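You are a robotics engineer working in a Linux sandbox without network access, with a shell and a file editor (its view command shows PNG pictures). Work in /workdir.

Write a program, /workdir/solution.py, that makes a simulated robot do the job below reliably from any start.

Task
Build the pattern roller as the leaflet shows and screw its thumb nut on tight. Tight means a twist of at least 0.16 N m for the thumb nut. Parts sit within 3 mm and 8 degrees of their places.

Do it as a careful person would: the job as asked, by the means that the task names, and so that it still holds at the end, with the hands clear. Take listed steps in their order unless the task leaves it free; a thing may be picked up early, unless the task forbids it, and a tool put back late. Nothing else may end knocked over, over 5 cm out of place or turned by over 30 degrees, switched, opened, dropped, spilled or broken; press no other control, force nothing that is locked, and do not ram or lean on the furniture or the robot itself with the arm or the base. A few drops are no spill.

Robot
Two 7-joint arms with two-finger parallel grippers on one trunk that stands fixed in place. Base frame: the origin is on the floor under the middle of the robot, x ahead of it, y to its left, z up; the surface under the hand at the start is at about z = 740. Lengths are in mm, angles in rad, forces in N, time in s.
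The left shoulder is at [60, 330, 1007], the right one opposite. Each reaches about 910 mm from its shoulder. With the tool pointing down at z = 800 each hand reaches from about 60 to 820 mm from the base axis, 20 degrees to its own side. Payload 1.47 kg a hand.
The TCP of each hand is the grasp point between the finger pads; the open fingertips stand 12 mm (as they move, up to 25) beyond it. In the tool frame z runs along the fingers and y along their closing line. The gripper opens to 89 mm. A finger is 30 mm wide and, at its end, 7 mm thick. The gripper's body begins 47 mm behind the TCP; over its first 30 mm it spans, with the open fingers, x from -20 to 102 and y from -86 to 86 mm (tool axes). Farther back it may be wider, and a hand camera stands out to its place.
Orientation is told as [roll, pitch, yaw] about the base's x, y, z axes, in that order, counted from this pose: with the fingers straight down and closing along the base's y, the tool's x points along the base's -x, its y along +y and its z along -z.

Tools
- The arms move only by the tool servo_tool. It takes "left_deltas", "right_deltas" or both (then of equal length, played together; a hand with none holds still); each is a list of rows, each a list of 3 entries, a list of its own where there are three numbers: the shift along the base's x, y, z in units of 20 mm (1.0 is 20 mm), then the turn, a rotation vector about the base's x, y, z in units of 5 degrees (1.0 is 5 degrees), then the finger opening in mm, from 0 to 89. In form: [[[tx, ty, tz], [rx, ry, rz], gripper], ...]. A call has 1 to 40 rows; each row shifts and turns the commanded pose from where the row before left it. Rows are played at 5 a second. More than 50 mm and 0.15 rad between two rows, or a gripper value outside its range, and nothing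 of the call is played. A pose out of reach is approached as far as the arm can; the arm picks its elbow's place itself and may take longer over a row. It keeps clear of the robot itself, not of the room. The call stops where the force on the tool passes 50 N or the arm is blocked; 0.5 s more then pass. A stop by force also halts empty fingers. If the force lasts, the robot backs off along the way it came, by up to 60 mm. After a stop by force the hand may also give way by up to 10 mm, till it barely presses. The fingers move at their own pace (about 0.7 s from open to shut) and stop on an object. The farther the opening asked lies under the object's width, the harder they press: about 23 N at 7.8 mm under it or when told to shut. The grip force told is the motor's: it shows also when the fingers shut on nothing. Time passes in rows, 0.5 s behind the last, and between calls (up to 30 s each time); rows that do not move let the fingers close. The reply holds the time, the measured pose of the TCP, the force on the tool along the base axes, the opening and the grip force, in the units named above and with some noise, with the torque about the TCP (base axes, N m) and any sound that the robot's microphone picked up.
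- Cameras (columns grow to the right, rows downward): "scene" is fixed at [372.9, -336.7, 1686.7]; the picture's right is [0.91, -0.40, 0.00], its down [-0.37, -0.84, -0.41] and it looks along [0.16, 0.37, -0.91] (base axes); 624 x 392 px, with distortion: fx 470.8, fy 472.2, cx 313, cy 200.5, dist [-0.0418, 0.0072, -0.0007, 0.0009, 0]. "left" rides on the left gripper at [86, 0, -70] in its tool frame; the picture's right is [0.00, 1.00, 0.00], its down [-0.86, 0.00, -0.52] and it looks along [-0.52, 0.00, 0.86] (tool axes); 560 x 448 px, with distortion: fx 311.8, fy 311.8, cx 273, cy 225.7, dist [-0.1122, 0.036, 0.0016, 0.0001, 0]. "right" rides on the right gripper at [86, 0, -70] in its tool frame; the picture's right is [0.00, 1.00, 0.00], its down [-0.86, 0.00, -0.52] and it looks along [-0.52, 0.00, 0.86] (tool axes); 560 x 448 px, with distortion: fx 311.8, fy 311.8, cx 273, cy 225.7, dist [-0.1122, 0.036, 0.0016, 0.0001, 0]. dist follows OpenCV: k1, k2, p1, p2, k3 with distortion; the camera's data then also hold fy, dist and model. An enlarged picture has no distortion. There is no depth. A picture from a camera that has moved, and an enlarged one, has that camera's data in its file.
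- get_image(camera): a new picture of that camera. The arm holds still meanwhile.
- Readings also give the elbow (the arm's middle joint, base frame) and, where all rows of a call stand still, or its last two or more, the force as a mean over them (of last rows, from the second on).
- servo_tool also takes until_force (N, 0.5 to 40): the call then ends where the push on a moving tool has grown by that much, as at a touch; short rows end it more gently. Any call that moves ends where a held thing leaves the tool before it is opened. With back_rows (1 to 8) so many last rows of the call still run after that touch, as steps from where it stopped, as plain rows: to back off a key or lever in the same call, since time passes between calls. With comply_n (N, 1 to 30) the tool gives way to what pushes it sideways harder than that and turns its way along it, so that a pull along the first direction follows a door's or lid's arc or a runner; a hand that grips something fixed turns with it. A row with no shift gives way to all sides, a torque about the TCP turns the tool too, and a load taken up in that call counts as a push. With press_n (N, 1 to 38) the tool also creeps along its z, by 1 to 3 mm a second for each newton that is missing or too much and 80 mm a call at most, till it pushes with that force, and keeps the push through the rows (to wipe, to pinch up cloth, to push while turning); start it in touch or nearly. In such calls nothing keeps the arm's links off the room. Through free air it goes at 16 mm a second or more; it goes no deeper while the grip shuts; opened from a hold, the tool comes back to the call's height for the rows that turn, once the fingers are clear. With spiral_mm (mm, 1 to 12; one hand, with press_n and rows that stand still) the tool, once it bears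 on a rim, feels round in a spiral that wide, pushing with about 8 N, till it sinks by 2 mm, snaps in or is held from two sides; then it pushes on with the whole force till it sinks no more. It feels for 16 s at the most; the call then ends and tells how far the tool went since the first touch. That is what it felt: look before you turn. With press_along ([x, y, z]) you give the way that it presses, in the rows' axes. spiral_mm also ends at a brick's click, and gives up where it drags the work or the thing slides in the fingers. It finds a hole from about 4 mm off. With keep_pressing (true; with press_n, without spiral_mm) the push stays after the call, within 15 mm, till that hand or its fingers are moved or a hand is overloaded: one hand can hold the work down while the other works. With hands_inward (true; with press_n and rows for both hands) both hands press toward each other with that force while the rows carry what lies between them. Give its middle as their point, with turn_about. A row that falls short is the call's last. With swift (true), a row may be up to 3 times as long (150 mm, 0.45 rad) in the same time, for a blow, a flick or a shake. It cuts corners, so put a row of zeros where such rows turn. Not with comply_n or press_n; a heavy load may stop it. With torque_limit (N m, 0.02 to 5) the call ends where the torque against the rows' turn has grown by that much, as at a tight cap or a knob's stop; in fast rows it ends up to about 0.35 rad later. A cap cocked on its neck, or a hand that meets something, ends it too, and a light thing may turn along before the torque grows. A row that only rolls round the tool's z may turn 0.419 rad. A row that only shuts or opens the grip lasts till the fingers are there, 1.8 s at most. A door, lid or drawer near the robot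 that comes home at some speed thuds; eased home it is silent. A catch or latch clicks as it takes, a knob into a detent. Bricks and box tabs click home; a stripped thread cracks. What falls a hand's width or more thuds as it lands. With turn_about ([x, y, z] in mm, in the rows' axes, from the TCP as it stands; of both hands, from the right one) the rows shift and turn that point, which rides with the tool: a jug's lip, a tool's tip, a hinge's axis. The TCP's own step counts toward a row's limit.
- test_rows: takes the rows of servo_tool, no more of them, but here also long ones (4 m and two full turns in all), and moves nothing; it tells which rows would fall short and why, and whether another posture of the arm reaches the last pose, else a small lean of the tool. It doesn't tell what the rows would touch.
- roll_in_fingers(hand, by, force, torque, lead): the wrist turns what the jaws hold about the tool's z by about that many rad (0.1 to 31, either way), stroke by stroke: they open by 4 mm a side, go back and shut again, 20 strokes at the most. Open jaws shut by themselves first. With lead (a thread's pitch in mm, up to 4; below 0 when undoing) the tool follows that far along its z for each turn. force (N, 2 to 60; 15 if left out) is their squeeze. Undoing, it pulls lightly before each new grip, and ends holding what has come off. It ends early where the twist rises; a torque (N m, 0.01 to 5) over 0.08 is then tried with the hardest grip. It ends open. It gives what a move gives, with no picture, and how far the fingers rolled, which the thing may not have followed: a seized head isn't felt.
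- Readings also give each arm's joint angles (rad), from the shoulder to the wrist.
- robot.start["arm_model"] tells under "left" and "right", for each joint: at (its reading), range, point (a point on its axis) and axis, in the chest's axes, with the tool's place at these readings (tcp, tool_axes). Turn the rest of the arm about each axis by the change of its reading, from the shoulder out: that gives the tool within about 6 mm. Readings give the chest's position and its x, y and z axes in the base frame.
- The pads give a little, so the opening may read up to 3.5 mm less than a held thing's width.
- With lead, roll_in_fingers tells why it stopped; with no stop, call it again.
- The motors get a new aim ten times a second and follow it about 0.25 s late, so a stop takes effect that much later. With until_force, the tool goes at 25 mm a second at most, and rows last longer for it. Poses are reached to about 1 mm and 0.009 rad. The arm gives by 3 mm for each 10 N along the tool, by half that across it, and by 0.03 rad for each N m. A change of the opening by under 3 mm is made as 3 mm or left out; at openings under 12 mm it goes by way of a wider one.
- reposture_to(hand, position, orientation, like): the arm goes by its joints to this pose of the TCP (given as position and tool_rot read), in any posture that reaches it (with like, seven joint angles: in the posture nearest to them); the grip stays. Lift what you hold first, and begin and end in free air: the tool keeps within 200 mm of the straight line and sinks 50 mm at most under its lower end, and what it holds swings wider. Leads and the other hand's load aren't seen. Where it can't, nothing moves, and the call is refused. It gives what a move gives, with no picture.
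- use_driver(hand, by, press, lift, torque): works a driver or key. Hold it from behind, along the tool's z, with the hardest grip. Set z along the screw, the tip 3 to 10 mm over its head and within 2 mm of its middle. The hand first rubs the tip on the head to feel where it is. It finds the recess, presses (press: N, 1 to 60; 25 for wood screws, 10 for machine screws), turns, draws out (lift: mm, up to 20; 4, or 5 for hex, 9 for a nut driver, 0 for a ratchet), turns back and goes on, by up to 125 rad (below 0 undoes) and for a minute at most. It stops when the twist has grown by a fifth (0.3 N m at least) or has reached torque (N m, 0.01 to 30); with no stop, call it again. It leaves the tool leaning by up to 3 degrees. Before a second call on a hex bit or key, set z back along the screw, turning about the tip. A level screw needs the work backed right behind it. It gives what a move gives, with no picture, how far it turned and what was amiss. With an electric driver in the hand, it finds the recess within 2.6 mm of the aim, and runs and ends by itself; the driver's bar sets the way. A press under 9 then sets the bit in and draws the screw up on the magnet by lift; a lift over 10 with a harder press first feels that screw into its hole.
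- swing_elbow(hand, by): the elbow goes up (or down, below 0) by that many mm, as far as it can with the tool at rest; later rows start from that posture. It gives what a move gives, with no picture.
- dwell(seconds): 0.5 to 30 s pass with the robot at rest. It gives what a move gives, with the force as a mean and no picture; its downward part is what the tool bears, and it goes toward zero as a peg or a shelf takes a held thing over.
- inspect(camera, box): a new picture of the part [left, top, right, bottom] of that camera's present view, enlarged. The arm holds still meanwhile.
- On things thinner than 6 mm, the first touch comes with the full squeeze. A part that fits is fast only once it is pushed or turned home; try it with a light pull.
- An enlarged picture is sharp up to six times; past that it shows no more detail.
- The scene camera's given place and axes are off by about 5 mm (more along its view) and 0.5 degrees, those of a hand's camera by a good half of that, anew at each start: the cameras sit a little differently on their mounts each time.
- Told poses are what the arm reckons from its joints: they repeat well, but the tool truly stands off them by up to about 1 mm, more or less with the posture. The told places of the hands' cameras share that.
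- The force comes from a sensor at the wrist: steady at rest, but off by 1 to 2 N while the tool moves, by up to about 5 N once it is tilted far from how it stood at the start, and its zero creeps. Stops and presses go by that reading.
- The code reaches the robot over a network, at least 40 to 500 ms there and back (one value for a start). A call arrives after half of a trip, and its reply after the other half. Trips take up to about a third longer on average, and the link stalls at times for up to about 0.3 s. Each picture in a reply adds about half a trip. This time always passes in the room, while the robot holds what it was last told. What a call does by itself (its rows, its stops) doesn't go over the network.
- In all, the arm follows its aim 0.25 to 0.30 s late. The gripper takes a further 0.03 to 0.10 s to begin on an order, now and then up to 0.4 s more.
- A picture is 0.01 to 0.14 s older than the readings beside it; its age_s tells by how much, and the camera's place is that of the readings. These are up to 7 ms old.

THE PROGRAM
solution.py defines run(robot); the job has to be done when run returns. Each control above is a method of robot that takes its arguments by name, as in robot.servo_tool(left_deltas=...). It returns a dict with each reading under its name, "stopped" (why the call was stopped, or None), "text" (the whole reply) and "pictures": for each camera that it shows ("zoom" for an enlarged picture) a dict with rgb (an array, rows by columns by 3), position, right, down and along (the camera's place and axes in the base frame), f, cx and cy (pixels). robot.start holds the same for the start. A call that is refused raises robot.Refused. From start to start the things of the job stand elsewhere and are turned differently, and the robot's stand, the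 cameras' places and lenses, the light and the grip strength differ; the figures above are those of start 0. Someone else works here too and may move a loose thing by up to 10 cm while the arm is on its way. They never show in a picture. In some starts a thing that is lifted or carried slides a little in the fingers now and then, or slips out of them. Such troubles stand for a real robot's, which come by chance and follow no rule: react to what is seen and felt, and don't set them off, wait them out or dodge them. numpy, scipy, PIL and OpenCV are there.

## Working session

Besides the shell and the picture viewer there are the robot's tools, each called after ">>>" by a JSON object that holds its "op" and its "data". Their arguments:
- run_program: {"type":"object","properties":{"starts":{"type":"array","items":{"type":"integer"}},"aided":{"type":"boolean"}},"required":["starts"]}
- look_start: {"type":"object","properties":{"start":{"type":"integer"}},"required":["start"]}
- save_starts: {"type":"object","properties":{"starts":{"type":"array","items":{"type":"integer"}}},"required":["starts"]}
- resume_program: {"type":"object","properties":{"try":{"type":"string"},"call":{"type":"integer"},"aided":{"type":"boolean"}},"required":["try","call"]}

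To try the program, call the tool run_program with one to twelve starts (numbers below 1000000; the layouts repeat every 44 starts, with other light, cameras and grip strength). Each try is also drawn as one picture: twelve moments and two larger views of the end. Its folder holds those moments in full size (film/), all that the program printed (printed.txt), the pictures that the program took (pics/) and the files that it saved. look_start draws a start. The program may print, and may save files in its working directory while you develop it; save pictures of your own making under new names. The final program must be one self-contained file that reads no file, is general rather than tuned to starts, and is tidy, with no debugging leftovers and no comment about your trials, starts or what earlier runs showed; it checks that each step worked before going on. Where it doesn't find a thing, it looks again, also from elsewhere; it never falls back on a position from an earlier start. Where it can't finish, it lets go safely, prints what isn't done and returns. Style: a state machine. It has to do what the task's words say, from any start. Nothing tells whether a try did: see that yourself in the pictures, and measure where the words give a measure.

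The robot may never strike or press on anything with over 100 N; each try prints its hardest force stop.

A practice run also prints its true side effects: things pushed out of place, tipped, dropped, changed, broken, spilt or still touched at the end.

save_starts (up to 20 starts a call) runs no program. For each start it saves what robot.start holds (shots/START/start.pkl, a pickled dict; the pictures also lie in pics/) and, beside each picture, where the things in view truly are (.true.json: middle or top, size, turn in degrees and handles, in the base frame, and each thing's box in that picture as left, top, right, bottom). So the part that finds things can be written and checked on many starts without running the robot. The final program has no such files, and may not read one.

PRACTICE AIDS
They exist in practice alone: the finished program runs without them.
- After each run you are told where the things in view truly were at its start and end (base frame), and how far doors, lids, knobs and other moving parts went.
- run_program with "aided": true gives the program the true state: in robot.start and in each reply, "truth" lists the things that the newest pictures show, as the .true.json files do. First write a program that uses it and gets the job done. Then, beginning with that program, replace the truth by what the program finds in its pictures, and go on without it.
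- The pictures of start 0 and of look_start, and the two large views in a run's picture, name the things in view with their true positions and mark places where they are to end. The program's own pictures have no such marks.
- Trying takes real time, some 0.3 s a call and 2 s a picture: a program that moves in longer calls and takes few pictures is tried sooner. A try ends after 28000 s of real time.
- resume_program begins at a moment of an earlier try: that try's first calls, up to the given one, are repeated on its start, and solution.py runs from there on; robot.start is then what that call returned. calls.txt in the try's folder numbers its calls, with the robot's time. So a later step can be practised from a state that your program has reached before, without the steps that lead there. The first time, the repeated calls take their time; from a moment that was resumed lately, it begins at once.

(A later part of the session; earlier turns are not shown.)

```bash
cd /workdir; cat src/e_gripper.py src/f_plan.py; cat dev/lib.py
```

```text
# ------------------------------------------------------------------------------- the gripper

OPEN = 89.0
PAD_HALF_WIDTH = 15.0
CAMERA_AT = np.array([86.0, 0.0, -70.0])
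CAMERA_AXES = np.array([[0, 1, 0], [-0.8557, 0, -0.5174], [-0.5174, 0, 0.8557]])
DOWN = np.diag([1.0, -1.0, -1.0])   # fingers down, the camera on the far side


def tip_reach(gap):
    """How far the fingertips stand beyond the TCP; they swing on links."""
    return np.sqrt(55 ** 2 - ((gap - 18) / 2) ** 2) - 29.8


def finger_boxes(narrow, wide):
    """The room a finger sweeps between two openings: x from, to, |y| from, to, and front z."""
    inner, outer, tip = narrow / 2, wide / 2, tip_reach(narrow)
    return np.array([(-15, 15, inner, outer + 8, tip), (-15, 15, inner, outer + 14, tip - 12),
                     (-18, 18, inner, outer + 28, tip - 38), (-20, 20, inner, outer + 46, tip - 54)])


BODY_BOXES = np.array([(-22, 28, -52, 52, -47), (-37, 37, -52, 52, -62), (-58, 0, -13, 13, -83),
                       (68, 110, -15, 15, -59), (0, 110, -15, 15, -88), (-70, 70, -70, 70, -150)])


def clearance(points, boxes):
    """Least distance from points in the tool's axes to boxes that reach back without end."""
    if not len(points):
        return np.inf
    x, y, z = points[:, :1], np.abs(points[:, 1:2]), points[:, 2:]
    x0, x1, y0, y1, front = boxes.T
    beyond = np.array([np.maximum(x0 - x, x - x1), np.maximum(y0 - y, y - y1), z - front])
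    outside = np.linalg.norm(np.maximum(beyond, 0), axis=0)
    return float(np.where(outside > 0, outside, beyond.max(0)).min())


def underside(width, opening):
    """Points, in the tool's axes, that come nearest to the ground in a grasp."""
    tips = [(x, side * y, tip_reach(gap)) for gap in (width, opening) for side in (-1, 1)
            for y in (gap / 2, gap / 2 + 8) for x in np.linspace(-15, 15, 13)]
    boxes = np.vstack([finger_boxes(opening, opening)[1:], BODY_BOXES])
    corners = [(x, side * y1, front + 5) for x0, x1, _, y1, front in boxes
               for x in (x0, x1) for side in (-1, 1)]
    return np.array(tips + corners)


def heading(axes):
    """How far the tool is turned about the vertical from `DOWN`."""
    upright = shortest_turn(axes[:, 2], -UP) @ axes
    return float(np.degrees(np.arctan2(upright[1, 0], upright[0, 0])))


def fingertip_edges():
    """Edges of the open fingertips that stand out against the ground, in the tool's axes."""
    inner = 44.4
    lines = np.array([[(-10, inner, 10.75), (10, inner, 10.75)],
                      [(-14.4, inner, 4.5), (-14.4, inner, -11.5)],
                      [(15.2, inner + 2.8, 10.65), (15.2, inner + 5.5, 10.65)],
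                      [(15.2, inner + 7.6, 8.5), (15.2, inner + 7.6, 2.5)]])
    start, end = np.concatenate([lines, lines * [1, -1, 1]]).transpose(1, 0, 2)
    share = np.linspace(0, 1, 12)[:, None, None]
    return ((start + share * (end - start)).reshape(-1, 3),
            np.tile(unit(end - start), (len(share), 1)))


def in_tool_axes(picture):
    right, down, along = CAMERA_AXES
    return {**picture, "position": CAMERA_AT, "right": right, "down": down, "along": along}


def camera_offset(pictures):
    """How far a hand camera sits off its told place, from the open fingers in its pictures."""
    points, directions = fingertip_edges()
    views = [View(in_tool_axes(picture)) for picture in pictures]
    shifts = np.array(list(product(np.arange(-9.0, 9.1), repeat=3)))
    shift = shifts[sum(edge_scores(view, points, directions, shifts, 1.0)
                       for view in views).argmax()]
    for window in (2, 1.5, 1, 0.8, 0.6, 0.6):
        matches = [match_edges(view, points + shift, directions, window) for view in views]
        errors, gains, weights = map(np.concatenate, zip(*matches))
        shift = shift + robust_step(gains, errors, weights, window, np.full(3, 5.0), -shift)
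    return -shift


class Hand:
    """One arm with its gripper and camera."""
    WRIST_BEHIND, WRIST_ASIDE, ARM_LENGTH = 247, 76, 649
    MID_JOINTS = [0.4, -0.4, -0.25, 2.05, -0.1, 1.45, 0.1]

    def __init__(self, robot, side):
        self.robot, self.side = robot, side
        self.outward = 1 if side == "left" else -1
        self.shoulder = np.array([60, 330 * self.outward, 1007])
        self.home = np.array([380, 360 * self.outward, 1030])
        self.lens = robot.start["pictures"][side]
        self.eye_offset = np.zeros(3)
        self.opening = OPEN
        self.read(robot.start)

    def read(self, reply):
        self.position = np.array(reply[f"{self.side}_position"], float)
        rotation = Rotation.from_euler("xyz", reply[f"{self.side}_tool_rot"]).as_matrix()
        self.axes = rotation @ np.diag([-1.0, 1.0, -1.0])
        self.gap = reply[f"{self.side}_finger_gap"]
        self.twist = np.dot(reply[f"{self.side}_ft_torque"], self.axes[:, 2])
        note("read", self.side, reply)
        return reply["stopped"]

    def stretch(self, position, axes):
        """The share of the arm's length that a pose takes."""
        arm = axes.T @ (position - self.shoulder)
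        return np.hypot(arm[2] - self.WRIST_BEHIND,
                        np.hypot(*arm[:2]) - self.WRIST_ASIDE) / self.ARM_LENGTH

    def row(self, shift=(0, 0, 0), rotation=(0, 0, 0)):
        return [[float(mm) / 20 for mm in shift], [float(degrees) / 5 for degrees in rotation],
                float(self.opening)]

    def rows(self, path, step=45.0, swing=8.0):
        """Rows through (position, axes) waypoints, each at most `step` mm and `swing` degrees."""
        rows = []
        for (start, before), (end, after) in zip([(self.position, self.axes), *path], path):
            rotation = np.degrees(Rotation.from_matrix(after @ before.T).as_rotvec())
            count = int(max(np.linalg.norm(end - start) / step, np.linalg.norm(rotation) / swing)) + 1
            rows += [self.row((end - start) / count, rotation / count)] * count
        return rows

    def play(self, rows, **options):
        """Plays rows; gives why they were stopped, or None."""
        for first in range(0, len(rows), 40):
            stopped = self.read(self.robot.servo_tool(
                **{f"{self.side}_deltas": rows[first:first + 40]}, **options))
            if stopped:
                return stopped
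        return None

    def move(self, *path, step=45.0):
        return self.play(self.rows(path, step) + [self.row()])

    def settle(self, position, axes, tolerance=0.45):
        """Corrects what is left after a move to a pose that has to be exact."""
        for _ in range(2):
            if np.linalg.norm(flat(position - self.position)) > tolerance:
                self.move((position, axes))

    def feel(self, direction, legs, force=3.5):
        """Goes straight on by legs of (length, step) until the tool touches something."""
        rows = []
        for length, step in legs:
            count = int(np.ceil(max(length, 0) / step))
            rows += [self.row(direction * length / max(count, 1))] * count
        return self.play(rows, until_force=force)

    def set_opening(self, opening):
        self.opening = min(opening, OPEN)
        return self.play([self.row()] * 3)

    def rise(self, height):
        if self.position[2] < height - 2:
            return self.move((np.r_[self.position[:2], height], self.axes))
        return None

    def can_reach(self, *path):
        reply = self.robot.test_rows(**{f"{self.side}_deltas": self.rows(path, 150, 30)})
        note("test", reply["text"][:200])
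        return "every row is in reach" in reply["text"]

    def unwind(self):
        """Goes home with the wrist in the middle of its range."""
        self.read(self.robot.reposture_to(hand=self.side, position=self.home.tolist(),
                                          orientation=[0, 0, np.pi], like=self.MID_JOINTS))

    def view(self, picture):
        """The view of a picture, from where the camera truly sits."""
        axes = np.array([picture["right"], picture["down"], picture["along"]]).T @ CAMERA_AXES
        return View(picture, axes @ self.eye_offset)

    def take_picture(self):
        return self.robot.get_image(camera=self.side)["pictures"][self.side]

    def wide_view(self, picture):
        """The view of a whole picture, with the fingers marked as hiding what is behind."""
        view = self.view(picture)
        axes = view.axes.T @ CAMERA_AXES
        tcp = picture["position"] - axes @ CAMERA_AT
        for (x0, x1, y0, y1, front), side in product(finger_boxes(OPEN, OPEN)[:3], (-1, 1)):
            corners = product((x0, x1), (side * (y0 - 1), side * y1), (front, front - 28))
            view.cover(tcp + np.array(list(corners)) @ axes.T)
        return view

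    def close_view(self, points, margin):
        """An enlarged view of the points with a margin in mm around them."""
        whole = View(in_tool_axes(self.lens), self.eye_offset)
        points = (points - self.position) @ self.axes
        pixels = whole.project(points)
        size = np.array(whole.clear.shape[::-1])
        half = np.ptp(pixels, axis=0) / 2 + margin * whole.scale(points.mean(0))
        half = size * np.clip((half / size).max(), 1 / 12, 1 / 2)
        middle = np.clip((pixels.min(0) + pixels.max(0)) / 2, half, size - half)
        box = [int(edge) for edge in np.r_[middle - half, middle + half]]
        return self.view(self.robot.inspect(camera=self.side, box=box)["pictures"]["zoom"])


def camera_over(point, height):
    """The tool pose that has the camera look down on a point from that height."""
    axes = turn(Y, -22) @ DOWN
    return np.r_[point[:2], height] - axes @ CAMERA_AT, axes

# ---------------------------------------------------------------------------------- planning

CLEAR_HEIGHT = AXLE_TIP + 18   # what travels stays above this
TIP_CLEARANCE = 1.1            # between the fingertips and the ground
MOST_SKEW = 21                 # of a part in the fingers, for it to go straight to the axle
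MOST_HEADING = 131


@dataclass
class Grasp:
    hand: Hand
    position: np.ndarray
    axes: np.ndarray
    opening: float
    cost: float

    def before(self, distance):
        """The pose on the way in that is still that far from the grasp."""
        return self.position - distance * self.axes[:, 2], self.axes

    def entry(self, width):
        """Where the way in begins, with the whole gripper above everything."""
        lowest = self.position[2] + (underside(width, self.opening) @ self.axes[2]).min()
        return self.before(max(CLEAR_HEIGHT - lowest, 50) / -self.axes[2, 2])

    def relative(self, pose):
        return Pose((pose.base - self.position) @ self.axes, pose.axis @ self.axes)


def skew(held):
    """The angle between a held part's axis (in the tool's axes) and the fingers."""
    return angle(held.axis, -UP)


def levelled(held, lean=0.0):
    """Tool axes, with no heading, that stand a held part upright or leave it that much lean."""
    upright = shortest_turn(DOWN @ held.axis, UP) @ DOWN
    return turn(unit(np.cross(upright[:, 2], -UP)), min(lean, skew(held))) @ upright


def letting_go(kind, held):
    """How to stand a held part on flat ground: (fall, tool axes, height of the TCP)."""
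    options = []
    for lean in (0, 7) if kind is CORE else (0, 8, 16):
        axes = levelled(held, lean)
        foot = (axes @ held.base + kind.shape.lowest(axes @ held.axis))[2]
        gripper = (underside(kind.width, kind.width + 14) @ axes[2]).min() - 0.5
        height = -min(foot, gripper)
        options.append((height + foot + 0.12 * lean, axes, height))
    return min(options, key=lambda option: option[0])


def grip_options(part, bench):
    """Ways to have the pads on a part without touching the ground: (position, axes, cost)."""
    kind, poses = part.kind, [part.pose]
    if kind.reversible and part.pose.tilt > 60:
        poses.append(Pose(part.pose.at(kind.shape.height), -part.pose.axis))
    low, high = kind.held
    anchor = (low + high) / 2 if part.pose.tilt > 45 else max((low + high) / 2, high - 17)
    depths = np.arange(min(anchor - TIP_CLEARANCE, 20), 0.4, -0.4)
    points = underside(kind.width, kind.width + 14)
    margin = 0 if abs(bench.inside_board(part.middle)) < kind.shape.radius - 3 else 3
    skews = (0, 6, 10, 14, 20, 28, 36, 42, 48, 54)
    for pose, roll, slant, aside in product(poses, range(0, 360, 10),
                                            {sign * degrees for degrees in skews for sign in (1, -1)},
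                                            (0, -3, 3, -7, 7)):
        level = unit(np.cross(UP, pose.axis)) if pose.tilt > 3 else across(pose.axis)[1]
        closing = turn(pose.axis, roll) @ level
        fingers = turn(closing, slant) @ -pose.axis
        axes = np.stack([np.cross(closing, fingers), closing, fingers], 1)
        lean = angle(fingers, -UP)
        if lean > 57 or abs(closing[2]) > 0.3 or abs(heading(axes)) > MOST_HEADING or aside and not slant:
            continue
        offsets = np.c_[np.full_like(depths, aside), 0 * depths, depths - tip_reach(kind.width)]
        positions = pose.at(anchor) + offsets @ axes.T
        reached = positions[:, None] + points @ axes.T
        ground = np.where(bench.inside_board(reached) > -margin, BOARD_TOP, TABLE_TOP)
        overhang = (-(reached - pose.base) @ pose.axis)[:, :104].max(1)
        allowed = -0.7 if abs(slant) < MOST_SKEW else 4
        fits = ((reached[..., 2] - ground).min(1) > TIP_CLEARANCE - 0.05) & (overhang < allowed)
        if fits.any():
            first = fits.argmax()
            cost = (0.04 * abs(slant) + 0.03 * abs(aside) + 0.004 * abs(heading(axes))
                    + 2 * (1 - depths[first] / depths[0]) + 0.03 * max(lean - 40, 0))
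            yield pose, positions[first], axes, cost


def plan_grasp(part, scene, hands):
    """The best grasp that is in reach and keeps clear of everything else, or None."""
    kind = part.kind
    obstacles = scene.obstacles(but=part)
    obstacles = obstacles[np.linalg.norm(flat(obstacles - part.middle), axis=1) < 230]
    near = obstacles[np.linalg.norm(flat(obstacles - part.middle), axis=1) < 120]
    tall = obstacles[obstacles[:, 2] > part.pose.base[2] + 15]
    tall = np.vstack([tall, kind.shape.surface(part.pose, 4)])
    options = []
    for (pose, position, axes, cost), hand, spare in product(grip_options(part, scene.bench),
                                                             hands, (14, 8)):
        grasp = Grasp(hand, position, axes, min(kind.width + spare, OPEN), cost)
        stretch = hand.stretch(position, axes)
        grasp.cost += 20 * max(stretch - 0.95, 0) + 0.08 * (14 - spare) + 1.5 * (hand is not hands[0])
        if stretch < 0.985:
            options.append((grasp, pose))
    ranked = []
    for grasp, pose in sorted(options, key=lambda option: option[0].cost):
        if len(ranked) >= 12 and grasp.cost > sorted(other.cost for other in ranked)[11]:
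            break
        if grasp.hand.stretch(*grasp.entry(kind.width)) > 0.988:
            continue
        if skew(grasp.relative(pose)) > MOST_SKEW:
            grasp.cost += 3 + 0.6 * letting_go(kind, grasp.relative(pose))[0]
        at_fingers = clearance((near - grasp.position) @ grasp.axes,
                               finger_boxes(kind.width, grasp.opening))
        at_body = clearance((tall - grasp.position) @ grasp.axes, BODY_BOXES)
        if at_fingers > 1.2 and at_body > 3:
            grasp.cost += 0.4 * max(6 - at_fingers, 0) + 0.2 * max(12 - at_body, 0)
            grasp.room = at_fingers, at_body
            ranked.append(grasp)
    for grasp in sorted(ranked, key=lambda grasp: grasp.cost):
        if grasp.hand.can_reach(grasp.entry(kind.width), grasp.before(0)):
            return grasp
    return None


def plan_release(hand, part, held, scene):
    """A pose in which to let go of a held part on free, flat ground; or None."""
    kind, bench = part.kind, scene.bench
    _, upright, height = letting_go(kind, held)
    obstacles = scene.obstacles(but=part)
    boxes = np.vstack([finger_boxes(kind.width, kind.width + 14), BODY_BOXES])
    points = underside(kind.width, kind.width + 14)
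    spots = bench.area(30).reshape(-1, 3)
    spots = spots[(np.abs(bench.inside_board(spots)) > 50) & (bench.inside_board(spots) > -130)]
    options = []
    for spot, degrees in product(spots, range(-120, 121, 30)):
        axes = turn(UP, degrees) @ upright
        position = flat(spot - axes @ held.base) + (bench.ground(spot) + height) * UP
        distance = np.linalg.norm(flat(spot - hand.shoulder))
        toward_robot = max(axes[:, 2] @ unit(flat(hand.shoulder - spot)), 0)
        if hand.stretch(position, axes) < 0.95 and 350 < distance < 680:
            cost = np.linalg.norm(flat(spot - hand.position)) + abs(degrees) + 300 * toward_robot
            options.append((cost, spot, Grasp(hand, position, axes, kind.width + 14, cost)))
    tests = 0
    for _, spot, release in sorted(options, key=lambda option: option[0]):
        reached = release.position + points @ release.axes.T
        if (np.linalg.norm(flat(obstacles - spot), axis=1).min() > kind.shape.radius + 40
                and (reached[:, 2] - bench.ground(reached)).min() > 0
                and clearance((obstacles - release.position) @ release.axes, boxes) > 12):
            above = np.r_[release.position[:2], hand.position[2]], release.axes
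            if hand.can_reach(above, release.before(0), release.entry(kind.width)):
                return release
            tests += 1
            if tests > 30:
                break
    return None

import sys,glob,pickle,time,json,os
exec(''.join(open(f).read() for f in sorted(glob.glob('/workdir/src/[a-y]_*.py'))),globals())
sys.path.insert(0,'/workdir/dev'); from mont import mont
np.set_printoptions(precision=2,suppress=True,linewidth=190)
ld=lambda f: pickle.load(open(f,'rb'))
def kind_of(name):
    for k,n in ((CORE,'core'),(BLUE,'blue'),(BLACK,'black'),(ORANGE,'orange'),(PINK,'pink'),(SPACER,'spacer'),(COLLAR,'collar'),(NUT,'nut')):
        if n in name: return k
def overlay(v,items,k=1):
    im=cv2.resize(v.rgb.astype(np.uint8)[...,::-1].copy(),None,fx=k,fy=k,interpolation=cv2.INTER_CUBIC)
    for shape,pose in items:
        for p in (v.project(shape.outline(pose,v.eye,1.5)[0])+.5)*k-.5: cv2.circle(im,tuple(int(a) for a in np.round(np.clip(p,-9999,9999)*4)),4,(0,255,0),-1,cv2.LINE_AA,2)
    return im
def hand_view(pic,offset,gap=89):
    R=np.array([pic['right'],pic['down'],pic['along']]).T@CAMERA_AXES
    v=View(pic,R@offset)
    if 'dist' in pic:
        tcp=np.array(pic['position'])-R@CAMERA_AT
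        for x0,x1,y0,y1,z in finger_boxes(gap,gap)[:3]:
            for s in(1,-1): v.cover(tcp+np.array(list(product((x0-1,x1+1),(s*(y0-1),s*(y1+1)),(z+1,z-25))))@R.T)
    return v
def survey_views(st):
    D=[ld(f) for f in sorted(glob.glob(f'/workdir/runs/009_start{st}/*survey.pkl'))]
    off={h:camera_offset([d['pic'] for d in D if d['hand']==h]) for h in('left','right')}
    return [hand_view(d['pic'],off[d['hand']]) for d in D],off
NOTES=[]
def note(*a): NOTES.append(a)
def check(sc,T):
    o=[]
    for p in sc.loose:
        if p.pose is None: o.append(p.kind.name+' NONE'); continue
        c=[t for t in T if kind_of(t['name']) is p.kind]
        if not c: o.append(p.kind.name+' notruth'); continue
        t=min(c,key=lambda t:np.linalg.norm(t['centre']-p.middle)); d=np.linalg.norm((t['centre']-p.middle)[:2]); s=[n[3] for n in NOTES if n[0]=='found' and n[2] is p.pose]
        o.append(f"{p.kind.name[:3]} {s[-1] if s else 0:.2f} {d:.0f}"+(f" t{p.pose.tilt:.0f}/{t['tilt']}" if t['tilt'] or p.pose.tilt else '')+(' BAD' if d>7 else ''))
    return ' | '.join(o)
```

```bash
cd /workdir; cat solution.py; cat dev/base.py; cat dev/t4.py dev/truth.py dev/mont.py dev/pk.py; ls runs/008_start0 | head -120; ls runs/009_start1
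```

```text
import numpy as np, cv2, pickle
from scipy.spatial.transform import Rotation as Rot
R0=np.diag([-1.,1.,-1.])
def rpy2R(r): return Rot.from_euler('xyz',r).as_matrix()@R0
def Rz(a): return Rot.from_euler('z',a,degrees=True).as_matrix()
def Ry(a): return Rot.from_euler('y',a,degrees=True).as_matrix()
def Rx(a): return Rot.from_euler('x',a,degrees=True).as_matrix()
class B:
    def __init__(s,robot):
        s.r=robot; s.last=dict(robot.start); s.g={'left':89,'right':89}; s.n=0
    def pose(s,h): return np.array(s.last[h+'_position'],float), rpy2R(s.last[h+'_tool_rot'])
    def up(s,o):
        s.last.update(o); return o
    def move(s,h,p=None,R=None,g=None,step=40,ast=0.14,tail=0,**kw):
        p0,Ra=s.pose(h)
        p=p0 if p is None else np.array(p,float); R=Ra if R is None else R
        if g is not None: s.g[h]=g
        rv=Rot.from_matrix(R@Ra.T).as_rotvec()
        n=int(max(1,np.ceil(np.linalg.norm(p-p0)/step),np.ceil(np.linalg.norm(rv)/ast)))
        rows=[[list((p-p0)/n/20),list(np.degrees(rv)/n/5),s.g[h]]]*n+[[[0,0,0],[0,0,0],s.g[h]]]*tail
        for i in range(0,len(rows),40):
            o=s.up(s.r.servo_tool(**{h+'_deltas':rows[i:i+40]},**kw))
            if o['stopped']: print('STOP',o['stopped']); break
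        return o
    def save(s,name,pic):
        pickle.dump(pic,open(name+'.pkl','wb'))
CAMP=np.array([86.,0,-70])
def proj(c,P):
    P=np.asarray(P,float); d=P-c['position']
    z=d@c['along']; x=d@c['right']/z; y=d@c['down']/z
    if 'dist' in c:
        k1,k2,p1,p2,k3=c['dist']; r2=x*x+y*y; k=1+k1*r2+k2*r2*r2+k3*r2**3
        x,y=x*k+2*p1*x*y+p2*(r2+2*x*x), y*k+p1*(r2+2*y*y)+2*p2*x*y
    return np.stack([c['f']*x+c['cx'],c.get('fy',c['f'])*y+c['cy']],-1)
def zoom(b,h,P,size):
    c=b.r.get_image(camera=h)['pictures'][h]
    u=proj(c,P); w=max(47,c['f']*size/2/((np.array(P)-c['position'])@c['along']))
    H,W=c['rgb'].shape[:2]
    box=[max(0,u[0]-w),max(0,u[1]-w*.8),min(W,u[0]+w),min(H,u[1]+w*.8)]
    return b.r.inspect(camera=h,box=[int(v) for v in box])['pictures']['zoom']
def things(robot,name): return [t for t in robot.start['truth'] if name in t['name']]
def spin(b,h,deg):
    n=int(np.ceil(abs(deg)/8))
    return b.up(b.r.servo_tool(**{h+'_deltas':[[[0,0,0],[0,0,deg/n/5],b.g[h]]]*n}))
def brief(o,h):
    extra=[l for l in o['text'].split('\n') if not any(l.startswith(k) for k in ('t:','left_','right_','chest')) and 'joints allow' not in l]
    print(round(o['t'],1),h,o[h+'_position'],o[h+'_tool_rot'],'F',o[h+'_wrist_force'],'T',o[h+'_ft_torque'],'gap',o[h+'_finger_gap'],o[h+'_finger_force'],o['stopped'],extra)
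RF=Rz(180)@R0
def ext(g): return -29.8+np.sqrt(55**2-((g-18)/2)**2)
def shot(b,h,P,size,tag,full=False):
    s=b.r.start; c0=s['pictures'][h]; p0=np.array(s[h+'_position']); Ra=rpy2R(s[h+'_tool_rot']); p,R=b.pose(h); M=R@Ra.T
    c=dict(c0,position=p+M@(c0['position']-p0),right=M@c0['right'],down=M@c0['down'],along=M@c0['along'])
    if full: o=b.r.get_image(camera=h); pic=o['pictures'][h]
    else:
        u=proj(c,P); w=max(47,c['f']*size/2/((np.array(P)-c['position'])@c['along']))
        box=[max(0,u[0]-w),max(0,u[1]-w*.8),min(560,u[0]+w),min(448,u[1]+w*.8)]
        o=b.r.inspect(camera=h,box=[int(v) for v in box]); pic=o['pictures']['zoom']
    b.n+=1
    if b.n==1: print([k for k in o])
    pickle.dump(dict(pic=pic,p=p,R=R,gap=b.last[h+'_finger_gap'],P=np.array(P),truth=o.get('truth'),hand=h),open(f'{b.n:03d}_{tag}.pkl','wb'))
    return o
def fix(b,h,p,R):
    b.move(h,p,R,tail=1); b.move(h,p,R,tail=1)
def both(b,tg,g):
    rows={}; n=1; d={}
    for h,(p,R) in tg.items():
        p0,Ra=b.pose(h); rv=Rot.from_matrix(R@Ra.T).as_rotvec(); d[h]=(np.array(p)-p0,rv)
        n=int(max(n,np.ceil(np.linalg.norm(d[h][0])/48),np.ceil(np.linalg.norm(rv)/.145)))
    for h in tg: b.g[h]=g
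    return b.up(b.r.servo_tool(**{h+'_deltas':[[list(d[h][0]/n/20),list(np.degrees(d[h][1])/n/5),g]]*n for h in tg}))
def campose(c,tilt,yaw=0):
    R=Rz(yaw)@Ry(-tilt)@RF
    return np.array(c)-R@CAMP,R
def run(robot):
    b=B(robot); L=open('log.txt','w')
    def log(*a): print(*a,file=L,flush=True)
    for h,s in (('left',1),('right',-1)):
        o=b.up(robot.reposture_to(hand=h,position=[400,280*s,1020],orientation=[0,0,np.pi],like=[0.4,-0.4,-0.25,2.05,-0.1,1.45,0.1]))
        log(o['t'],o[h+'_position'],o[h+'_tool_rot'],o[h+'_joint angles'],o[h+'_elbow'])
    log(o['text'])
    h='right'
    ax=np.array([430,-100,0.])
    cmd=b.pose(h)[0].copy()
    def step(d,n=1,tail=0,tag='',**kw):
        nonlocal cmd
        d=np.array(d,float); cmd=cmd+d
        o=b.up(robot.servo_tool(right_deltas=[[list(d/n/20),[0,0,0],40]]*n+[[[0,0,0],[0,0,0],40]]*tail,**kw))
        log(tag,round(o['t'],1),d.round(1),'err',(b.pose(h)[0]-cmd).round(2),o[h+'_tool_rot'],o[h+'_wrist_force'],o[h+'_ft_torque'])
    def dw():
        o=b.up(robot.dwell(seconds=.5)); log('   dwell',(b.pose(h)[0]-cmd).round(2),o[h+'_tool_rot'],o[h+'_wrist_force'],o[h+'_ft_torque'])
    def cam():
        c=robot.get_image(camera=h)['pictures'][h]; p,R=b.pose(h); log('   cam',(c['position']-p-R@CAMP).round(2),c['along'],c['right'])
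    step(ax+[0,0,930]-cmd,6); dw(); dw(); cam()
    step([35,0,0],2); dw(); dw(); cam()
    for d in ([.3,0,0],)*4+([-.3,0,0],)*6+([0,.3,0],)*4+([0,-.3,0],)*6: step(d)
    dw(); cam()
    for k in range(5): step([0,0,-20],4,until_force=4)
    dw(); cam()
    step([0,0,5],1); dw()
    for k in range(3): step([0,0,-3],1)
    dw()
    log(robot.test_rows(right_deltas=[[[20,0,0],[0,0,0],40],[[5,0,0],[0,0,0],40]]))
import numpy as np, cv2, pickle
from scipy.spatial.transform import Rotation as Rot
R0=np.diag([-1.,1.,-1.])
def rpy2R(r): return Rot.from_euler('xyz',r).as_matrix()@R0
def Rz(a): return Rot.from_euler('z',a,degrees=True).as_matrix()
def Ry(a): return Rot.from_euler('y',a,degrees=True).as_matrix()
def Rx(a): return Rot.from_euler('x',a,degrees=True).as_matrix()
class B:
    def __init__(s,robot):
        s.r=robot; s.last=dict(robot.start); s.g={'left':89,'right':89}; s.n=0
    def pose(s,h): return np.array(s.last[h+'_position'],float), rpy2R(s.last[h+'_tool_rot'])
    def up(s,o):
        s.last.update(o); return o
    def move(s,h,p=None,R=None,g=None,step=40,ast=0.14,tail=0,**kw):
        p0,Ra=s.pose(h)
        p=p0 if p is None else np.array(p,float); R=Ra if R is None else R
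        if g is not None: s.g[h]=g
        rv=Rot.from_matrix(R@Ra.T).as_rotvec()
        n=int(max(1,np.ceil(np.linalg.norm(p-p0)/step),np.ceil(np.linalg.norm(rv)/ast)))
        rows=[[list((p-p0)/n/20),list(np.degrees(rv)/n/5),s.g[h]]]*n+[[[0,0,0],[0,0,0],s.g[h]]]*tail
        for i in range(0,len(rows),40):
            o=s.up(s.r.servo_tool(**{h+'_deltas':rows[i:i+40]},**kw))
            if o['stopped']: print('STOP',o['stopped']); break
        return o
    def save(s,name,pic):
        pickle.dump(pic,open(name+'.pkl','wb'))
CAMP=np.array([86.,0,-70])
def proj(c,P):
    P=np.asarray(P,float); d=P-c['position']
    z=d@c['along']; x=d@c['right']/z; y=d@c['down']/z
    if 'dist' in c:
        k1,k2,p1,p2,k3=c['dist']; r2=x*x+y*y; k=1+k1*r2+k2*r2*r2+k3*r2**3
        x,y=x*k+2*p1*x*y+p2*(r2+2*x*x), y*k+p1*(r2+2*y*y)+2*p2*x*y
    return np.stack([c['f']*x+c['cx'],c.get('fy',c['f'])*y+c['cy']],-1)
def zoom(b,h,P,size):
    c=b.r.get_image(camera=h)['pictures'][h]
    u=proj(c,P); w=max(47,c['f']*size/2/((np.array(P)-c['position'])@c['along']))
    H,W=c['rgb'].shape[:2]
    box=[max(0,u[0]-w),max(0,u[1]-w*.8),min(W,u[0]+w),min(H,u[1]+w*.8)]
    return b.r.inspect(camera=h,box=[int(v) for v in box])['pictures']['zoom']
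def things(robot,name): return [t for t in robot.start['truth'] if name in t['name']]
def spin(b,h,deg):
    n=int(np.ceil(abs(deg)/8))
    return b.up(b.r.servo_tool(**{h+'_deltas':[[[0,0,0],[0,0,deg/n/5],b.g[h]]]*n}))
def brief(o,h):
    extra=[l for l in o['text'].split('\n') if not any(l.startswith(k) for k in ('t:','left_','right_','chest')) and 'joints allow' not in l]
    print(round(o['t'],1),h,o[h+'_position'],o[h+'_tool_rot'],'F',o[h+'_wrist_force'],'T',o[h+'_ft_torque'],'gap',o[h+'_finger_gap'],o[h+'_finger_force'],o['stopped'],extra)
RF=Rz(180)@R0
def ext(g): return -29.8+np.sqrt(55**2-((g-18)/2)**2)
def shot(b,h,P,size,tag,full=False):
    s=b.r.start; c0=s['pictures'][h]; p0=np.array(s[h+'_position']); Ra=rpy2R(s[h+'_tool_rot']); p,R=b.pose(h); M=R@Ra.T
    c=dict(c0,position=p+M@(c0['position']-p0),right=M@c0['right'],down=M@c0['down'],along=M@c0['along'])
    if full: o=b.r.get_image(camera=h); pic=o['pictures'][h]
    else:
        u=proj(c,P); w=max(47,c['f']*size/2/((np.array(P)-c['position'])@c['along']))
        box=[max(0,u[0]-w),max(0,u[1]-w*.8),min(560,u[0]+w),min(448,u[1]+w*.8)]
        o=b.r.inspect(camera=h,box=[int(v) for v in box]); pic=o['pictures']['zoom']
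    b.n+=1
    if b.n==1: print([k for k in o])
    pickle.dump(dict(pic=pic,p=p,R=R,gap=b.last[h+'_finger_gap'],P=np.array(P),truth=o.get('truth'),hand=h),open(f'{b.n:03d}_{tag}.pkl','wb'))
    return o
def fix(b,h,p,R):
    b.move(h,p,R,tail=1); b.move(h,p,R,tail=1)
def both(b,tg,g):
    rows={}; n=1; d={}
    for h,(p,R) in tg.items():
        p0,Ra=b.pose(h); rv=Rot.from_matrix(R@Ra.T).as_rotvec(); d[h]=(np.array(p)-p0,rv)
        n=int(max(n,np.ceil(np.linalg.norm(d[h][0])/48),np.ceil(np.linalg.norm(rv)/.145)))
    for h in tg: b.g[h]=g
    return b.up(b.r.servo_tool(**{h+'_deltas':[[list(d[h][0]/n/20),list(np.degrees(d[h][1])/n/5),g]]*n for h in tg}))
def campose(c,tilt,yaw=0):
    R=Rz(yaw)@Ry(-tilt)@RF
    return np.array(c)-R@CAMP,R
import sys; sys.path.insert(0,'dev')
from lib import *
ims=[];lab=[]
for st in (1,2,5,7,9,15,26,28,30,33):
    T=ld(f'runs/009_start{st}/truth.pk'); V,off=survey_views(st); b=find_frame(V); t0=time.time(); sc=Scene(b); sc.update(V,True)
    print(st,f'{time.time()-t0:.0f}s',check(sc,T))
    o=[]
    for f in sorted(glob.glob(f'runs/009_start{st}/*look*.pkl')):
        d=ld(f); k=kind_of(f); v=hand_view(d['pic'],off[d['hand']]); t=min(T,key=lambda t:np.linalg.norm(t['centre']-d['P']))
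        part=min([p for p in sc.loose if p.pose is not None],key=lambda p:np.linalg.norm(p.middle-d['P']))
        locate(v,k,b,part.pose); _,_,p,q,c=NOTES[-1]; m=p.at(k.shape.height/2)
        o.append(f"{k.name[:3]} {q:.2f} {np.linalg.norm((m-t['centre'])[:2]):.1f} t{p.tilt:.0f}/{t['tilt']}")
        if t['tilt']>80: ims.append(overlay(v,[(k.shape,p)])); lab.append(st)
    print('      ',' | '.join(o))
mont(ims,4,'view/m1.png',.7,lab)
import json, glob
def truth(s):
    T=[]
    for c in ('scene','left','right'):
        for t in json.load(open(f'/workdir/shots/{s}/pics/000_{c}.true.json'))['things']:
            if not any(u['name']==t['name'] and u['centre']==t['centre'] for u in T): T.append(t)
    return T
if __name__=='__main__':
    import pickle
    for s in range(48):
        T=truth(s)
        d=pickle.load(open(f'/workdir/shots/{s}/start.pkl','rb'))
        print(s, 'L',d['left_position'],'R',d['right_position'],'cam',d['pictures']['scene']['position'])
        print('    ',' | '.join(f"{t['name'].replace(' pattern ring','').replace('wooden ','').replace('pattern roller ','').replace('grey work ','')} {[int(v) for v in t['centre']]}"+(f" y{t['yaw']:.0f} t{t['tilt']}" if t['tilt'] or 'frame' in t['name'] or 'board' in t['name'] else '') for t in sorted(T,key=lambda t:t['name'])))
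import sys, cv2, numpy as np
def mont(ims, cols, out, scale=1.0, labels=None):
    h=max(i.shape[0] for i in ims); w=max(i.shape[1] for i in ims)
    rows=(len(ims)+cols-1)//cols
    M=np.zeros((rows*h,cols*w,3),np.uint8)
    for k,i in enumerate(ims):
        i=i.copy()
        if labels: cv2.putText(i,str(labels[k]),(5,22),cv2.FONT_HERSHEY_SIMPLEX,0.7,(0,0,255),2)
        M[(k//cols)*h:(k//cols)*h+i.shape[0],(k%cols)*w:(k%cols)*w+i.shape[1]]=i
    if scale!=1: M=cv2.resize(M,None,fx=scale,fy=scale,interpolation=cv2.INTER_AREA)
    cv2.imwrite(out,M)
if __name__=='__main__':
    out,cols,scale=sys.argv[1],int(sys.argv[2]),float(sys.argv[3])
    fs=sys.argv[4:]
    mont([cv2.imread(f) for f in fs],cols,out,scale,[f.split('/')[-1][:-4] if 'shots' not in f else f.split('/')[1] for f in fs])
import sys,pickle,glob; sys.path.insert(0,'/workdir/dev')
from mont import mont
out,cols,scale=sys.argv[1],int(sys.argv[2]),float(sys.argv[3])
fs=sys.argv[4:]
mont([pickle.load(open(f,'rb'))['pic']['rgb'][...,::-1] for f in fs],cols,out,scale,[f.split('/')[-1][:-4] for f in fs])
001_roller_far.pkl
002_roller_near.pkl
003_roller_held.pkl
004_roller_heldtop.pkl
005_roller_axle.pkl
006_roller_full.pkl
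007_roller_after.pkl
008_blue_far.pkl
009_blue_near.pkl
010_blue_held.pkl
011_blue_axle.pkl
012_blue_full.pkl
013_blue_after.pkl
014_wooden_far.pkl
015_wooden_near.pkl
016_wooden_held.pkl
017_wooden_axle.pkl
018_wooden_full.pkl
019_wooden_after.pkl
020_black_far.pkl
021_black_near.pkl
022_black_held.pkl
023_black_axle.pkl
024_black_full.pkl
025_black_after.pkl
026_wooden_far.pkl
027_wooden_near.pkl
028_wooden_held.pkl
029_wooden_axle.pkl
030_wooden_full.pkl
031_wooden_after.pkl
032_orange_far.pkl
033_orange_near.pkl
034_orange_held.pkl
035_orange_axle.pkl
036_orange_full.pkl
037_orange_after.pkl
038_wooden_far.pkl
039_wooden_near.pkl
040_wooden_held.pkl
041_wooden_axle.pkl
042_wooden_full.pkl
043_wooden_after.pkl
044_pink_far.pkl
045_pink_near.pkl
046_pink_held.pkl
047_pink_axle.pkl
048_pink_full.pkl
049_pink_after.pkl
050_end_far.pkl
051_end_near.pkl
052_end_held.pkl
053_end_axle.pkl
054_end_full.pkl
055_end_after.pkl
056_thumb_far.pkl
057_thumb_near.pkl
058_thumb_held.pkl
059_thumb_axle.pkl
060_thumb_full.pkl
061_thumb_on.pkl
062_thumb_roll.pkl
063_thumb_roll.pkl
064_thumb_after.pkl
calls.txt
film
film.png
pics
printed.txt
solution.py
001_survey.pkl
002_finger.pkl
003_finger.pkl
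004_survey.pkl
005_finger.pkl
006_finger.pkl
007_survey.pkl
008_survey.pkl
009_survey.pkl
010_survey.pkl
011_survey.pkl
012_survey.pkl
013_look_core.pkl
014_look2_core.pkl
015_look_black.pkl
016_look_collar.pkl
017_look_nut.pkl
018_axle_high.pkl
019_axle_low.pkl
calls.txt
film
film.png
pics
printed.txt
solution.py
truth.pk
```

View /workdir/start0/pics/000_scene.png

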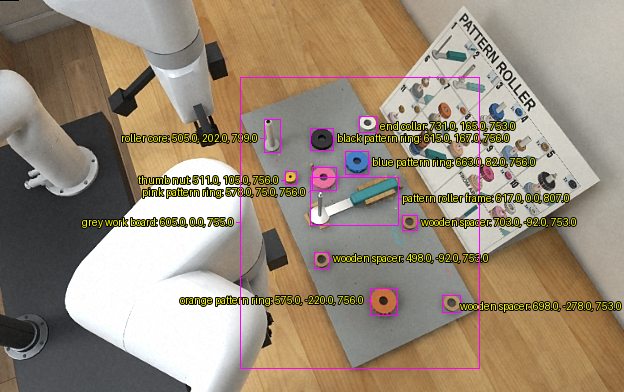

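```bash
cd /workdir; sed -n '/^def run/,$p' runs/008_start0/solution.py; cut -c1-260 runs/008_start0/printed.txt | tail -60; tail -20 runs/008_start0/calls.txt | cut -c1-200; cat dev/leaf.py
```

```text
def run(robot):
    b=B(robot)
    home={'left':[400,280,1000],'right':[400,-280,1000]}
    for h in home: b.move(h,home[h],R0)
    spin(b,'left',180); spin(b,'right',-180)
    fr=np.array(things(robot,'frame')[0]['centre']); ax=fr+[-81.5,0,58]
    sp=things(robot,'spacer')
    seq=[(things(robot,'core')[0],16,100,753),(things(robot,'blue')[0],52,14,759),(sp[0],32,9,773),(things(robot,'black')[0],52,14,782),(sp[1],32,9,796),(things(robot,'orange')[0],52,14,805),(sp[2],32,9,819),(things(robot,'pink')[0],52,14,828),(things(robot,'collar')[0],38,9,842),(things(robot,'nut')[0],26,14,853)]
    for t,D,H,zs in seq:
        nm=t['name'].split()[0]; c=np.array(t['centre']); c[2]=749; h='left' if c[1]>=ax[1] else 'right'
        print('==',nm,h)
        R=RF
        if nm=='end': R=Ry(-8)@RF
        if nm=='pink': R=Rz(-50)@RF
        up=np.array([0,0,1.])
        off=(H-14 if H>50 else ext(D)+1.2)
        g=c+up*off if nm!='end' else c+up*(off+2)+[-3,0,0]
        b.move(h,[g[0],g[1],960],R,g=D+14)
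        b.move(h,g+up*70+R[:,0]*-60,R) if nm not in('pink','thumb') else b.move(h,g+up*110,R)
        shot(b,h,c+up*H,max(D,34)*1.7,nm+'_far')
        b.move(h,g+up*45,R)
        shot(b,h,c+up*H,max(D,34)*1.7,nm+'_near')
        o=b.move(h,g,R,step=6,until_force=4); brief(o,h)
        o=b.move(h,g=D-10,tail=2); brief(o,h)
        p,_=b.pose(h); rel=R.T@(c-p); rel[1]=0
        b.move(h,[p[0],p[1],880+off],R)
        if nm=='pink': R=RF
        base=np.array([ax[0],ax[1],0])-R@rel
        fix(b,h,base+up*880-R[:,0]*35,R)
        p,Rr=b.pose(h)
        shot(b,h,p+Rr@rel+up*(H if H<50 else 5),max(D,34)*1.5,nm+'_held')
        if H>50: shot(b,h,p+Rr@rel+up*H,40,nm+'_heldtop')
        shot(b,h,ax-up*10,40,nm+'_axle')
        shot(b,h,ax,40,nm+'_full',full=True)
        fix(b,h,base+up*868,R)
        zt=max(zs,865+2-47-off)
        if nm=='thumb':
            o=b.move(h,base+up*858,R,step=1,until_force=3); brief(o,h)
            shot(b,h,ax,50,nm+'_on')
            for k in range(8):
                o=b.up(robot.roll_in_fingers(hand=h,by=25,force=10,torque=0.22,lead=1.0)); brief(o,h)
                shot(b,h,ax,50,nm+'_roll')
                if o['stopped']: break
            b.g[h]=40
        else:
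            o=b.move(h,base+up*(zt-1),R,step=4,until_force=4); brief(o,h)
            o=b.move(h,g=D+10,tail=2); brief(o,h)
        p,_=b.pose(h)
        b.move(h,[p[0],p[1],900],R)
        shot(b,h,ax-up*50,130,nm+'_after')
        b.move(h,[p[0],p[1],960],R)
        b.move(h,home[h],RF)
== roller left
['stopped', 'text', '3.57 times; it has an f, cx and cy of its own', 'truth', 'pictures']
23.3 left [505.2, 201.8, 835.3] [0.002, -0.004, -3.142] F [0.0, -0.1, 0.2] T [0.02, 0.0, 0.01] gap 29.7 0.0 None []
25.1 left [505.4, 201.7, 835.5] [0.002, -0.004, -3.142] F [0.0, 0.1, 0.2] T [0.0, 0.0, 0.0] gap 15.8 21.3 None []
STOP stopped in row 6 (left hand): the force on the tool changed by as much as was asked; the commanded pose now lies on the row's line, as far along as the tool got
36.8 left [536.2, -0.2, 940.5] [0.007, 0.0, 3.142] F [-0.2, 0.2, 0.0] T [0.0, 0.05, 0.0] gap 15.8 21.6 stopped in row 6 (left hand): the force on the tool changed by as much as was asked; the commanded pose now lies on the row's line, as far along as the tool 
38.4 left [536.4, -0.2, 940.8] [0.007, 0.0, -3.141] F [0.1, 0.1, 0.0] T [-0.01, 0.03, 0.0] gap 26.1 0.1 None []
== blue left
54.0 left [663.4, 82.4, 772.1] [0.007, -0.003, -3.14] F [0.1, 0.2, -0.2] T [-0.03, 0.03, 0.01] gap 66.0 0.2 None []
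56.1 left [663.7, 82.2, 772.9] [0.005, -0.002, -3.14] F [0.2, 0.4, 0.2] T [-0.03, 0.02, 0.0] gap 49.5 21.8 None []
69.2 left [536.7, -0.1, 819.4] [0.004, -0.004, 3.136] F [-0.2, 0.1, -0.5] T [-0.03, -0.01, 0.0] gap 49.5 22.0 None []
70.8 left [536.8, -0.3, 819.3] [0.004, -0.002, 3.136] F [0.0, 0.2, -0.1] T [-0.03, 0.0, 0.0] gap 62.0 0.1 None []
== wooden right
84.9 right [697.9, -278.4, 775.1] [-0.002, 0.002, -3.142] F [0.2, 0.0, 0.1] T [0.01, 0.02, 0.01] gap 45.9 0.1 None []
86.7 right [697.9, -278.5, 775.2] [-0.002, 0.002, -3.142] F [0.2, 0.1, 0.1] T [-0.01, 0.02, 0.01] gap 32.0 20.0 None []
STOP stopped in row 4 (right hand): the held thing left the tool; the commanded pose is now the measured one
100.7 right [535.1, 0.3, 820.0] [0.005, -0.002, -3.141] F [0.3, 0.2, 0.1] T [-0.03, 0.04, 0.01] gap 22.1 0.0 None []
102.3 right [535.2, 0.4, 820.3] [0.003, -0.002, -3.141] F [0.3, 0.3, 0.2] T [-0.05, 0.05, 0.01] gap 41.9 0.1 None []
== black left
117.6 left [615.5, 167.3, 773.4] [-0.002, 0.003, 3.14] F [-0.2, 0.7, -0.2] T [-0.11, -0.03, 0.0] gap 66.0 0.1 None []
119.7 left [615.2, 167.3, 773.8] [-0.002, 0.005, 3.14] F [1.8, -0.4, 2.2] T [-0.06, -0.05, -0.04] gap 50.2 22.1 None []
132.9 left [535.4, -0.6, 818.8] [0.002, 0.002, -3.141] F [-0.2, 0.8, -0.4] T [-0.12, -0.02, -0.01] gap 50.2 21.6 None []
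134.5 left [535.8, -0.2, 818.7] [0.002, 0.0, -3.14] F [-0.2, 0.9, -0.2] T [-0.14, -0.02, 0.0] gap 62.0 0.1 None []
== wooden right
148.7 right [702.6, -91.3, 775.6] [0.002, -0.002, 3.14] F [0.3, 0.2, 0.2] T [-0.03, 0.03, 0.01] gap 45.9 0.1 None []
150.2 right [702.5, -91.2, 775.3] [0.002, -0.002, 3.14] F [0.1, 0.2, 0.6] T [0.01, -0.02, 0.0] gap 31.7 20.1 None []
163.2 right [535.1, 0.2, 820.0] [0.004, -0.003, -3.14] F [-0.1, 0.3, 0.1] T [-0.05, -0.01, 0.01] gap 31.7 19.4 None []
164.8 right [535.1, 0.3, 820.2] [0.004, -0.003, -3.14] F [0.1, 0.2, 0.2] T [-0.03, 0.02, 0.01] gap 41.6 0.0 None []
== orange right
180.4 right [574.6, -220.3, 772.6] [0.0, 0.003, 3.138] F [0.1, 0.4, 0.2] T [-0.06, 0.02, 0.01] gap 65.7 0.1 None []
182.5 right [574.5, -220.3, 773.1] [-0.004, 0.0, 3.138] F [-0.4, 0.0, 2.7] T [-0.01, 0.03, 0.0] gap 50.5 21.7 None []
195.5 right [534.6, -0.2, 828.1] [-0.004, 0.006, -3.138] F [0.1, 0.3, 0.1] T [-0.01, 0.02, 0.0] gap 50.5 22.0 None []
197.1 right [534.4, -0.1, 828.1] [-0.007, 0.0, 3.14] F [0.2, 0.4, 0.2] T [-0.05, 0.03, 0.0] gap 62.4 0.0 None []
== wooden right
213.1 right [498.0, -91.2, 774.3] [0.0, -0.004, -3.141] F [0.1, 0.2, 0.0] T [-0.03, 0.01, 0.0] gap 46.5 0.0 None []
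214.9 right [497.6, -90.6, 775.0] [-0.002, -0.002, -3.14] F [-0.1, 2.1, 1.9] T [-0.01, 0.0, 0.03] gap 30.7 18.7 None []
227.4 right [535.5, -0.0, 844.8] [-0.002, -0.005, -3.142] F [-0.2, 0.2, 0.2] T [-0.02, 0.02, 0.0] gap 30.7 18.2 None []
229.0 right [535.3, -0.0, 844.5] [-0.002, -0.003, -3.142] F [0.0, 0.3, 0.3] T [-0.05, 0.01, 0.0] gap 42.2 0.0 None []
== pink left
242.6 left [578.1, 73.9, 772.8] [-0.005, -0.002, 2.267] F [-0.6, 0.4, -0.1] T [-0.09, -0.07, 0.0] gap 66.0 0.1 None []
244.8 left [578.6, 74.5, 773.4] [-0.007, -0.001, 2.269] F [-0.8, 1.1, 2.2] T [-0.03, -0.06, 0.02] gap 50.2 22.1 None []
256.5 left [536.3, -0.5, 850.8] [-0.002, 0.002, -3.14] F [-0.2, 0.6, -0.3] T [-0.1, -0.01, 0.0] gap 50.2 21.3 None []
258.1 left [536.2, -0.4, 850.7] [-0.002, 0.002, -3.14] F [-0.2, 0.7, 0.0] T [-0.1, -0.01, 0.0] gap 62.0 0.1 None []
== end left
274.6 left [729.1, 164.5, 775.7] [-0.002, 0.139, -3.14] F [-0.4, 0.6, -0.1] T [-0.09, -0.05, -0.01] gap 52.1 0.1 None []
276.4 left [729.2, 164.4, 775.9] [-0.002, 0.14, 3.138] F [-0.3, 0.6, 0.1] T [-0.09, -0.04, -0.01] gap 37.6 19.5 None []
287.9 left [534.0, -0.4, 867.8] [-0.007, 0.141, -3.142] F [-0.5, 0.5, 0.0] T [-0.1, -0.05, -0.01] gap 37.0 18.7 None []
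289.5 left [533.9, -0.3, 867.9] [-0.007, 0.141, -3.142] F [-0.5, 0.7, 0.1] T [-0.11, -0.06, -0.01] gap 47.9 0.1 None []
== thumb left
304.4 left [510.6, 105.0, 775.0] [0.005, -0.004, -3.14] F [-0.2, 0.6, 0.2] T [-0.09, -0.03, 0.01] gap 39.9 0.0 None []
306.0 left [510.6, 105.0, 775.0] [0.005, -0.004, -3.14] F [-0.4, 0.8, 0.1] T [-0.11, -0.04, 0.01] gap 25.7 19.1 None []
STOP stopped in row 11 (left hand): the force on the tool changed by as much as was asked; the commanded pose now lies on the row's line, as far along as the tool got
317.2 left [534.7, -0.4, 886.0] [0.0, 0.002, -3.141] F [-0.5, 0.3, -0.1] T [-0.03, -0.02, -0.02] gap 25.7 19.7 stopped in row 11 (left hand): the force on the tool changed by as much as was asked; the commanded pose now lies on the row's line, as far along as 
378.6 left [534.3, -0.8, 883.6] [0.014, 0.005, -0.361] F [-0.2, 0.5, 0.1] T [-0.07, -0.02, 0.0] gap 38.3 0.1 None ['fingers rolled: 19.199', 'strokes: 7']
455.0 left [535.2, 0.9, 880.1] [0.0, -0.019, 0.96] F [-0.3, 0.5, -0.1] T [-0.07, -0.04, 0.0] gap 38.3 0.1 the twist at the wrist rose to the torque asked for ['fingers rolled: 18.326', 'strokes: 8', 'stopped: the twist at the wrist rose to the torque asked for
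200 304.4 s servo_tool
201 306.0 s servo_tool
202 307.6 s servo_tool
203 309.2 s servo_tool
204 310.5 s servo_tool
205 310.7 s inspect
206 311.2 s inspect
207 311.6 s get_image
208 312.9 s servo_tool
209 314.1 s servo_tool
210 317.2 s servo_tool
211 317.5 s inspect
212 378.6 s roll_in_fingers
213 378.9 s inspect
214 455.0 s roll_in_fingers
215 455.3 s inspect
216 459.3 s servo_tool
217 459.7 s inspect
218 461.0 s servo_tool
219 463.3 s servo_tool
import pickle, numpy as np, cv2, sys
sys.path.insert(0,'dev')
from truth import truth
from mont import mont
def proj(c,P):
    P=np.asarray(P,float); d=P-c['position']
    z=d@c['along']; x=d@c['right']/z; y=d@c['down']/z
    if 'dist' in c:
        k1,k2,p1,p2,k3=c['dist']; r2=x*x+y*y; k=1+k1*r2+k2*r2*r2+k3*r2**3
        x,y=x*k+2*p1*x*y+p2*(r2+2*x*x), y*k+p1*(r2+2*y*y)+2*p2*x*y
    return np.stack([c['f']*x+c['cx'],c.get('fy',c['f'])*y+c['cy']],-1)
if __name__=='__main__':
  ims=[]
  for s in range(44):
    d=pickle.load(open(f'shots/{s}/start.pkl','rb')); c=d['pictures']['scene']
    T=truth(s); b=[t for t in T if 'board' in t['name']]
    bx,by=b[0]['centre'][:2] if b else (655,0)
    u,v=np.meshgrid(np.linspace(280,-280,310),np.linspace(220,-220,240))
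    P=np.stack([bx+262+v*0.66,by+u,873+v*0.75],-1)
    m=proj(c,P).astype(np.float32)
    ims.append(cv2.remap(c['rgb'][...,::-1],m[...,0],m[...,1],cv2.INTER_CUBIC))
  mont(ims,6,'view/m1.png',1,list(range(44)))
```

```bash
cd /workdir; python dev/pk.py view/m1.png 6 0.5 runs/008_start0/00[2-7]* runs/008_start0/009* runs/008_start0/01[0-3]* runs/008_start0/016* runs/008_start0/022* runs/008_start0/023* runs/008_start0/025* runs/008_start0/05[2-9]* runs/008_start0/06*
```

```text
(no output)
```

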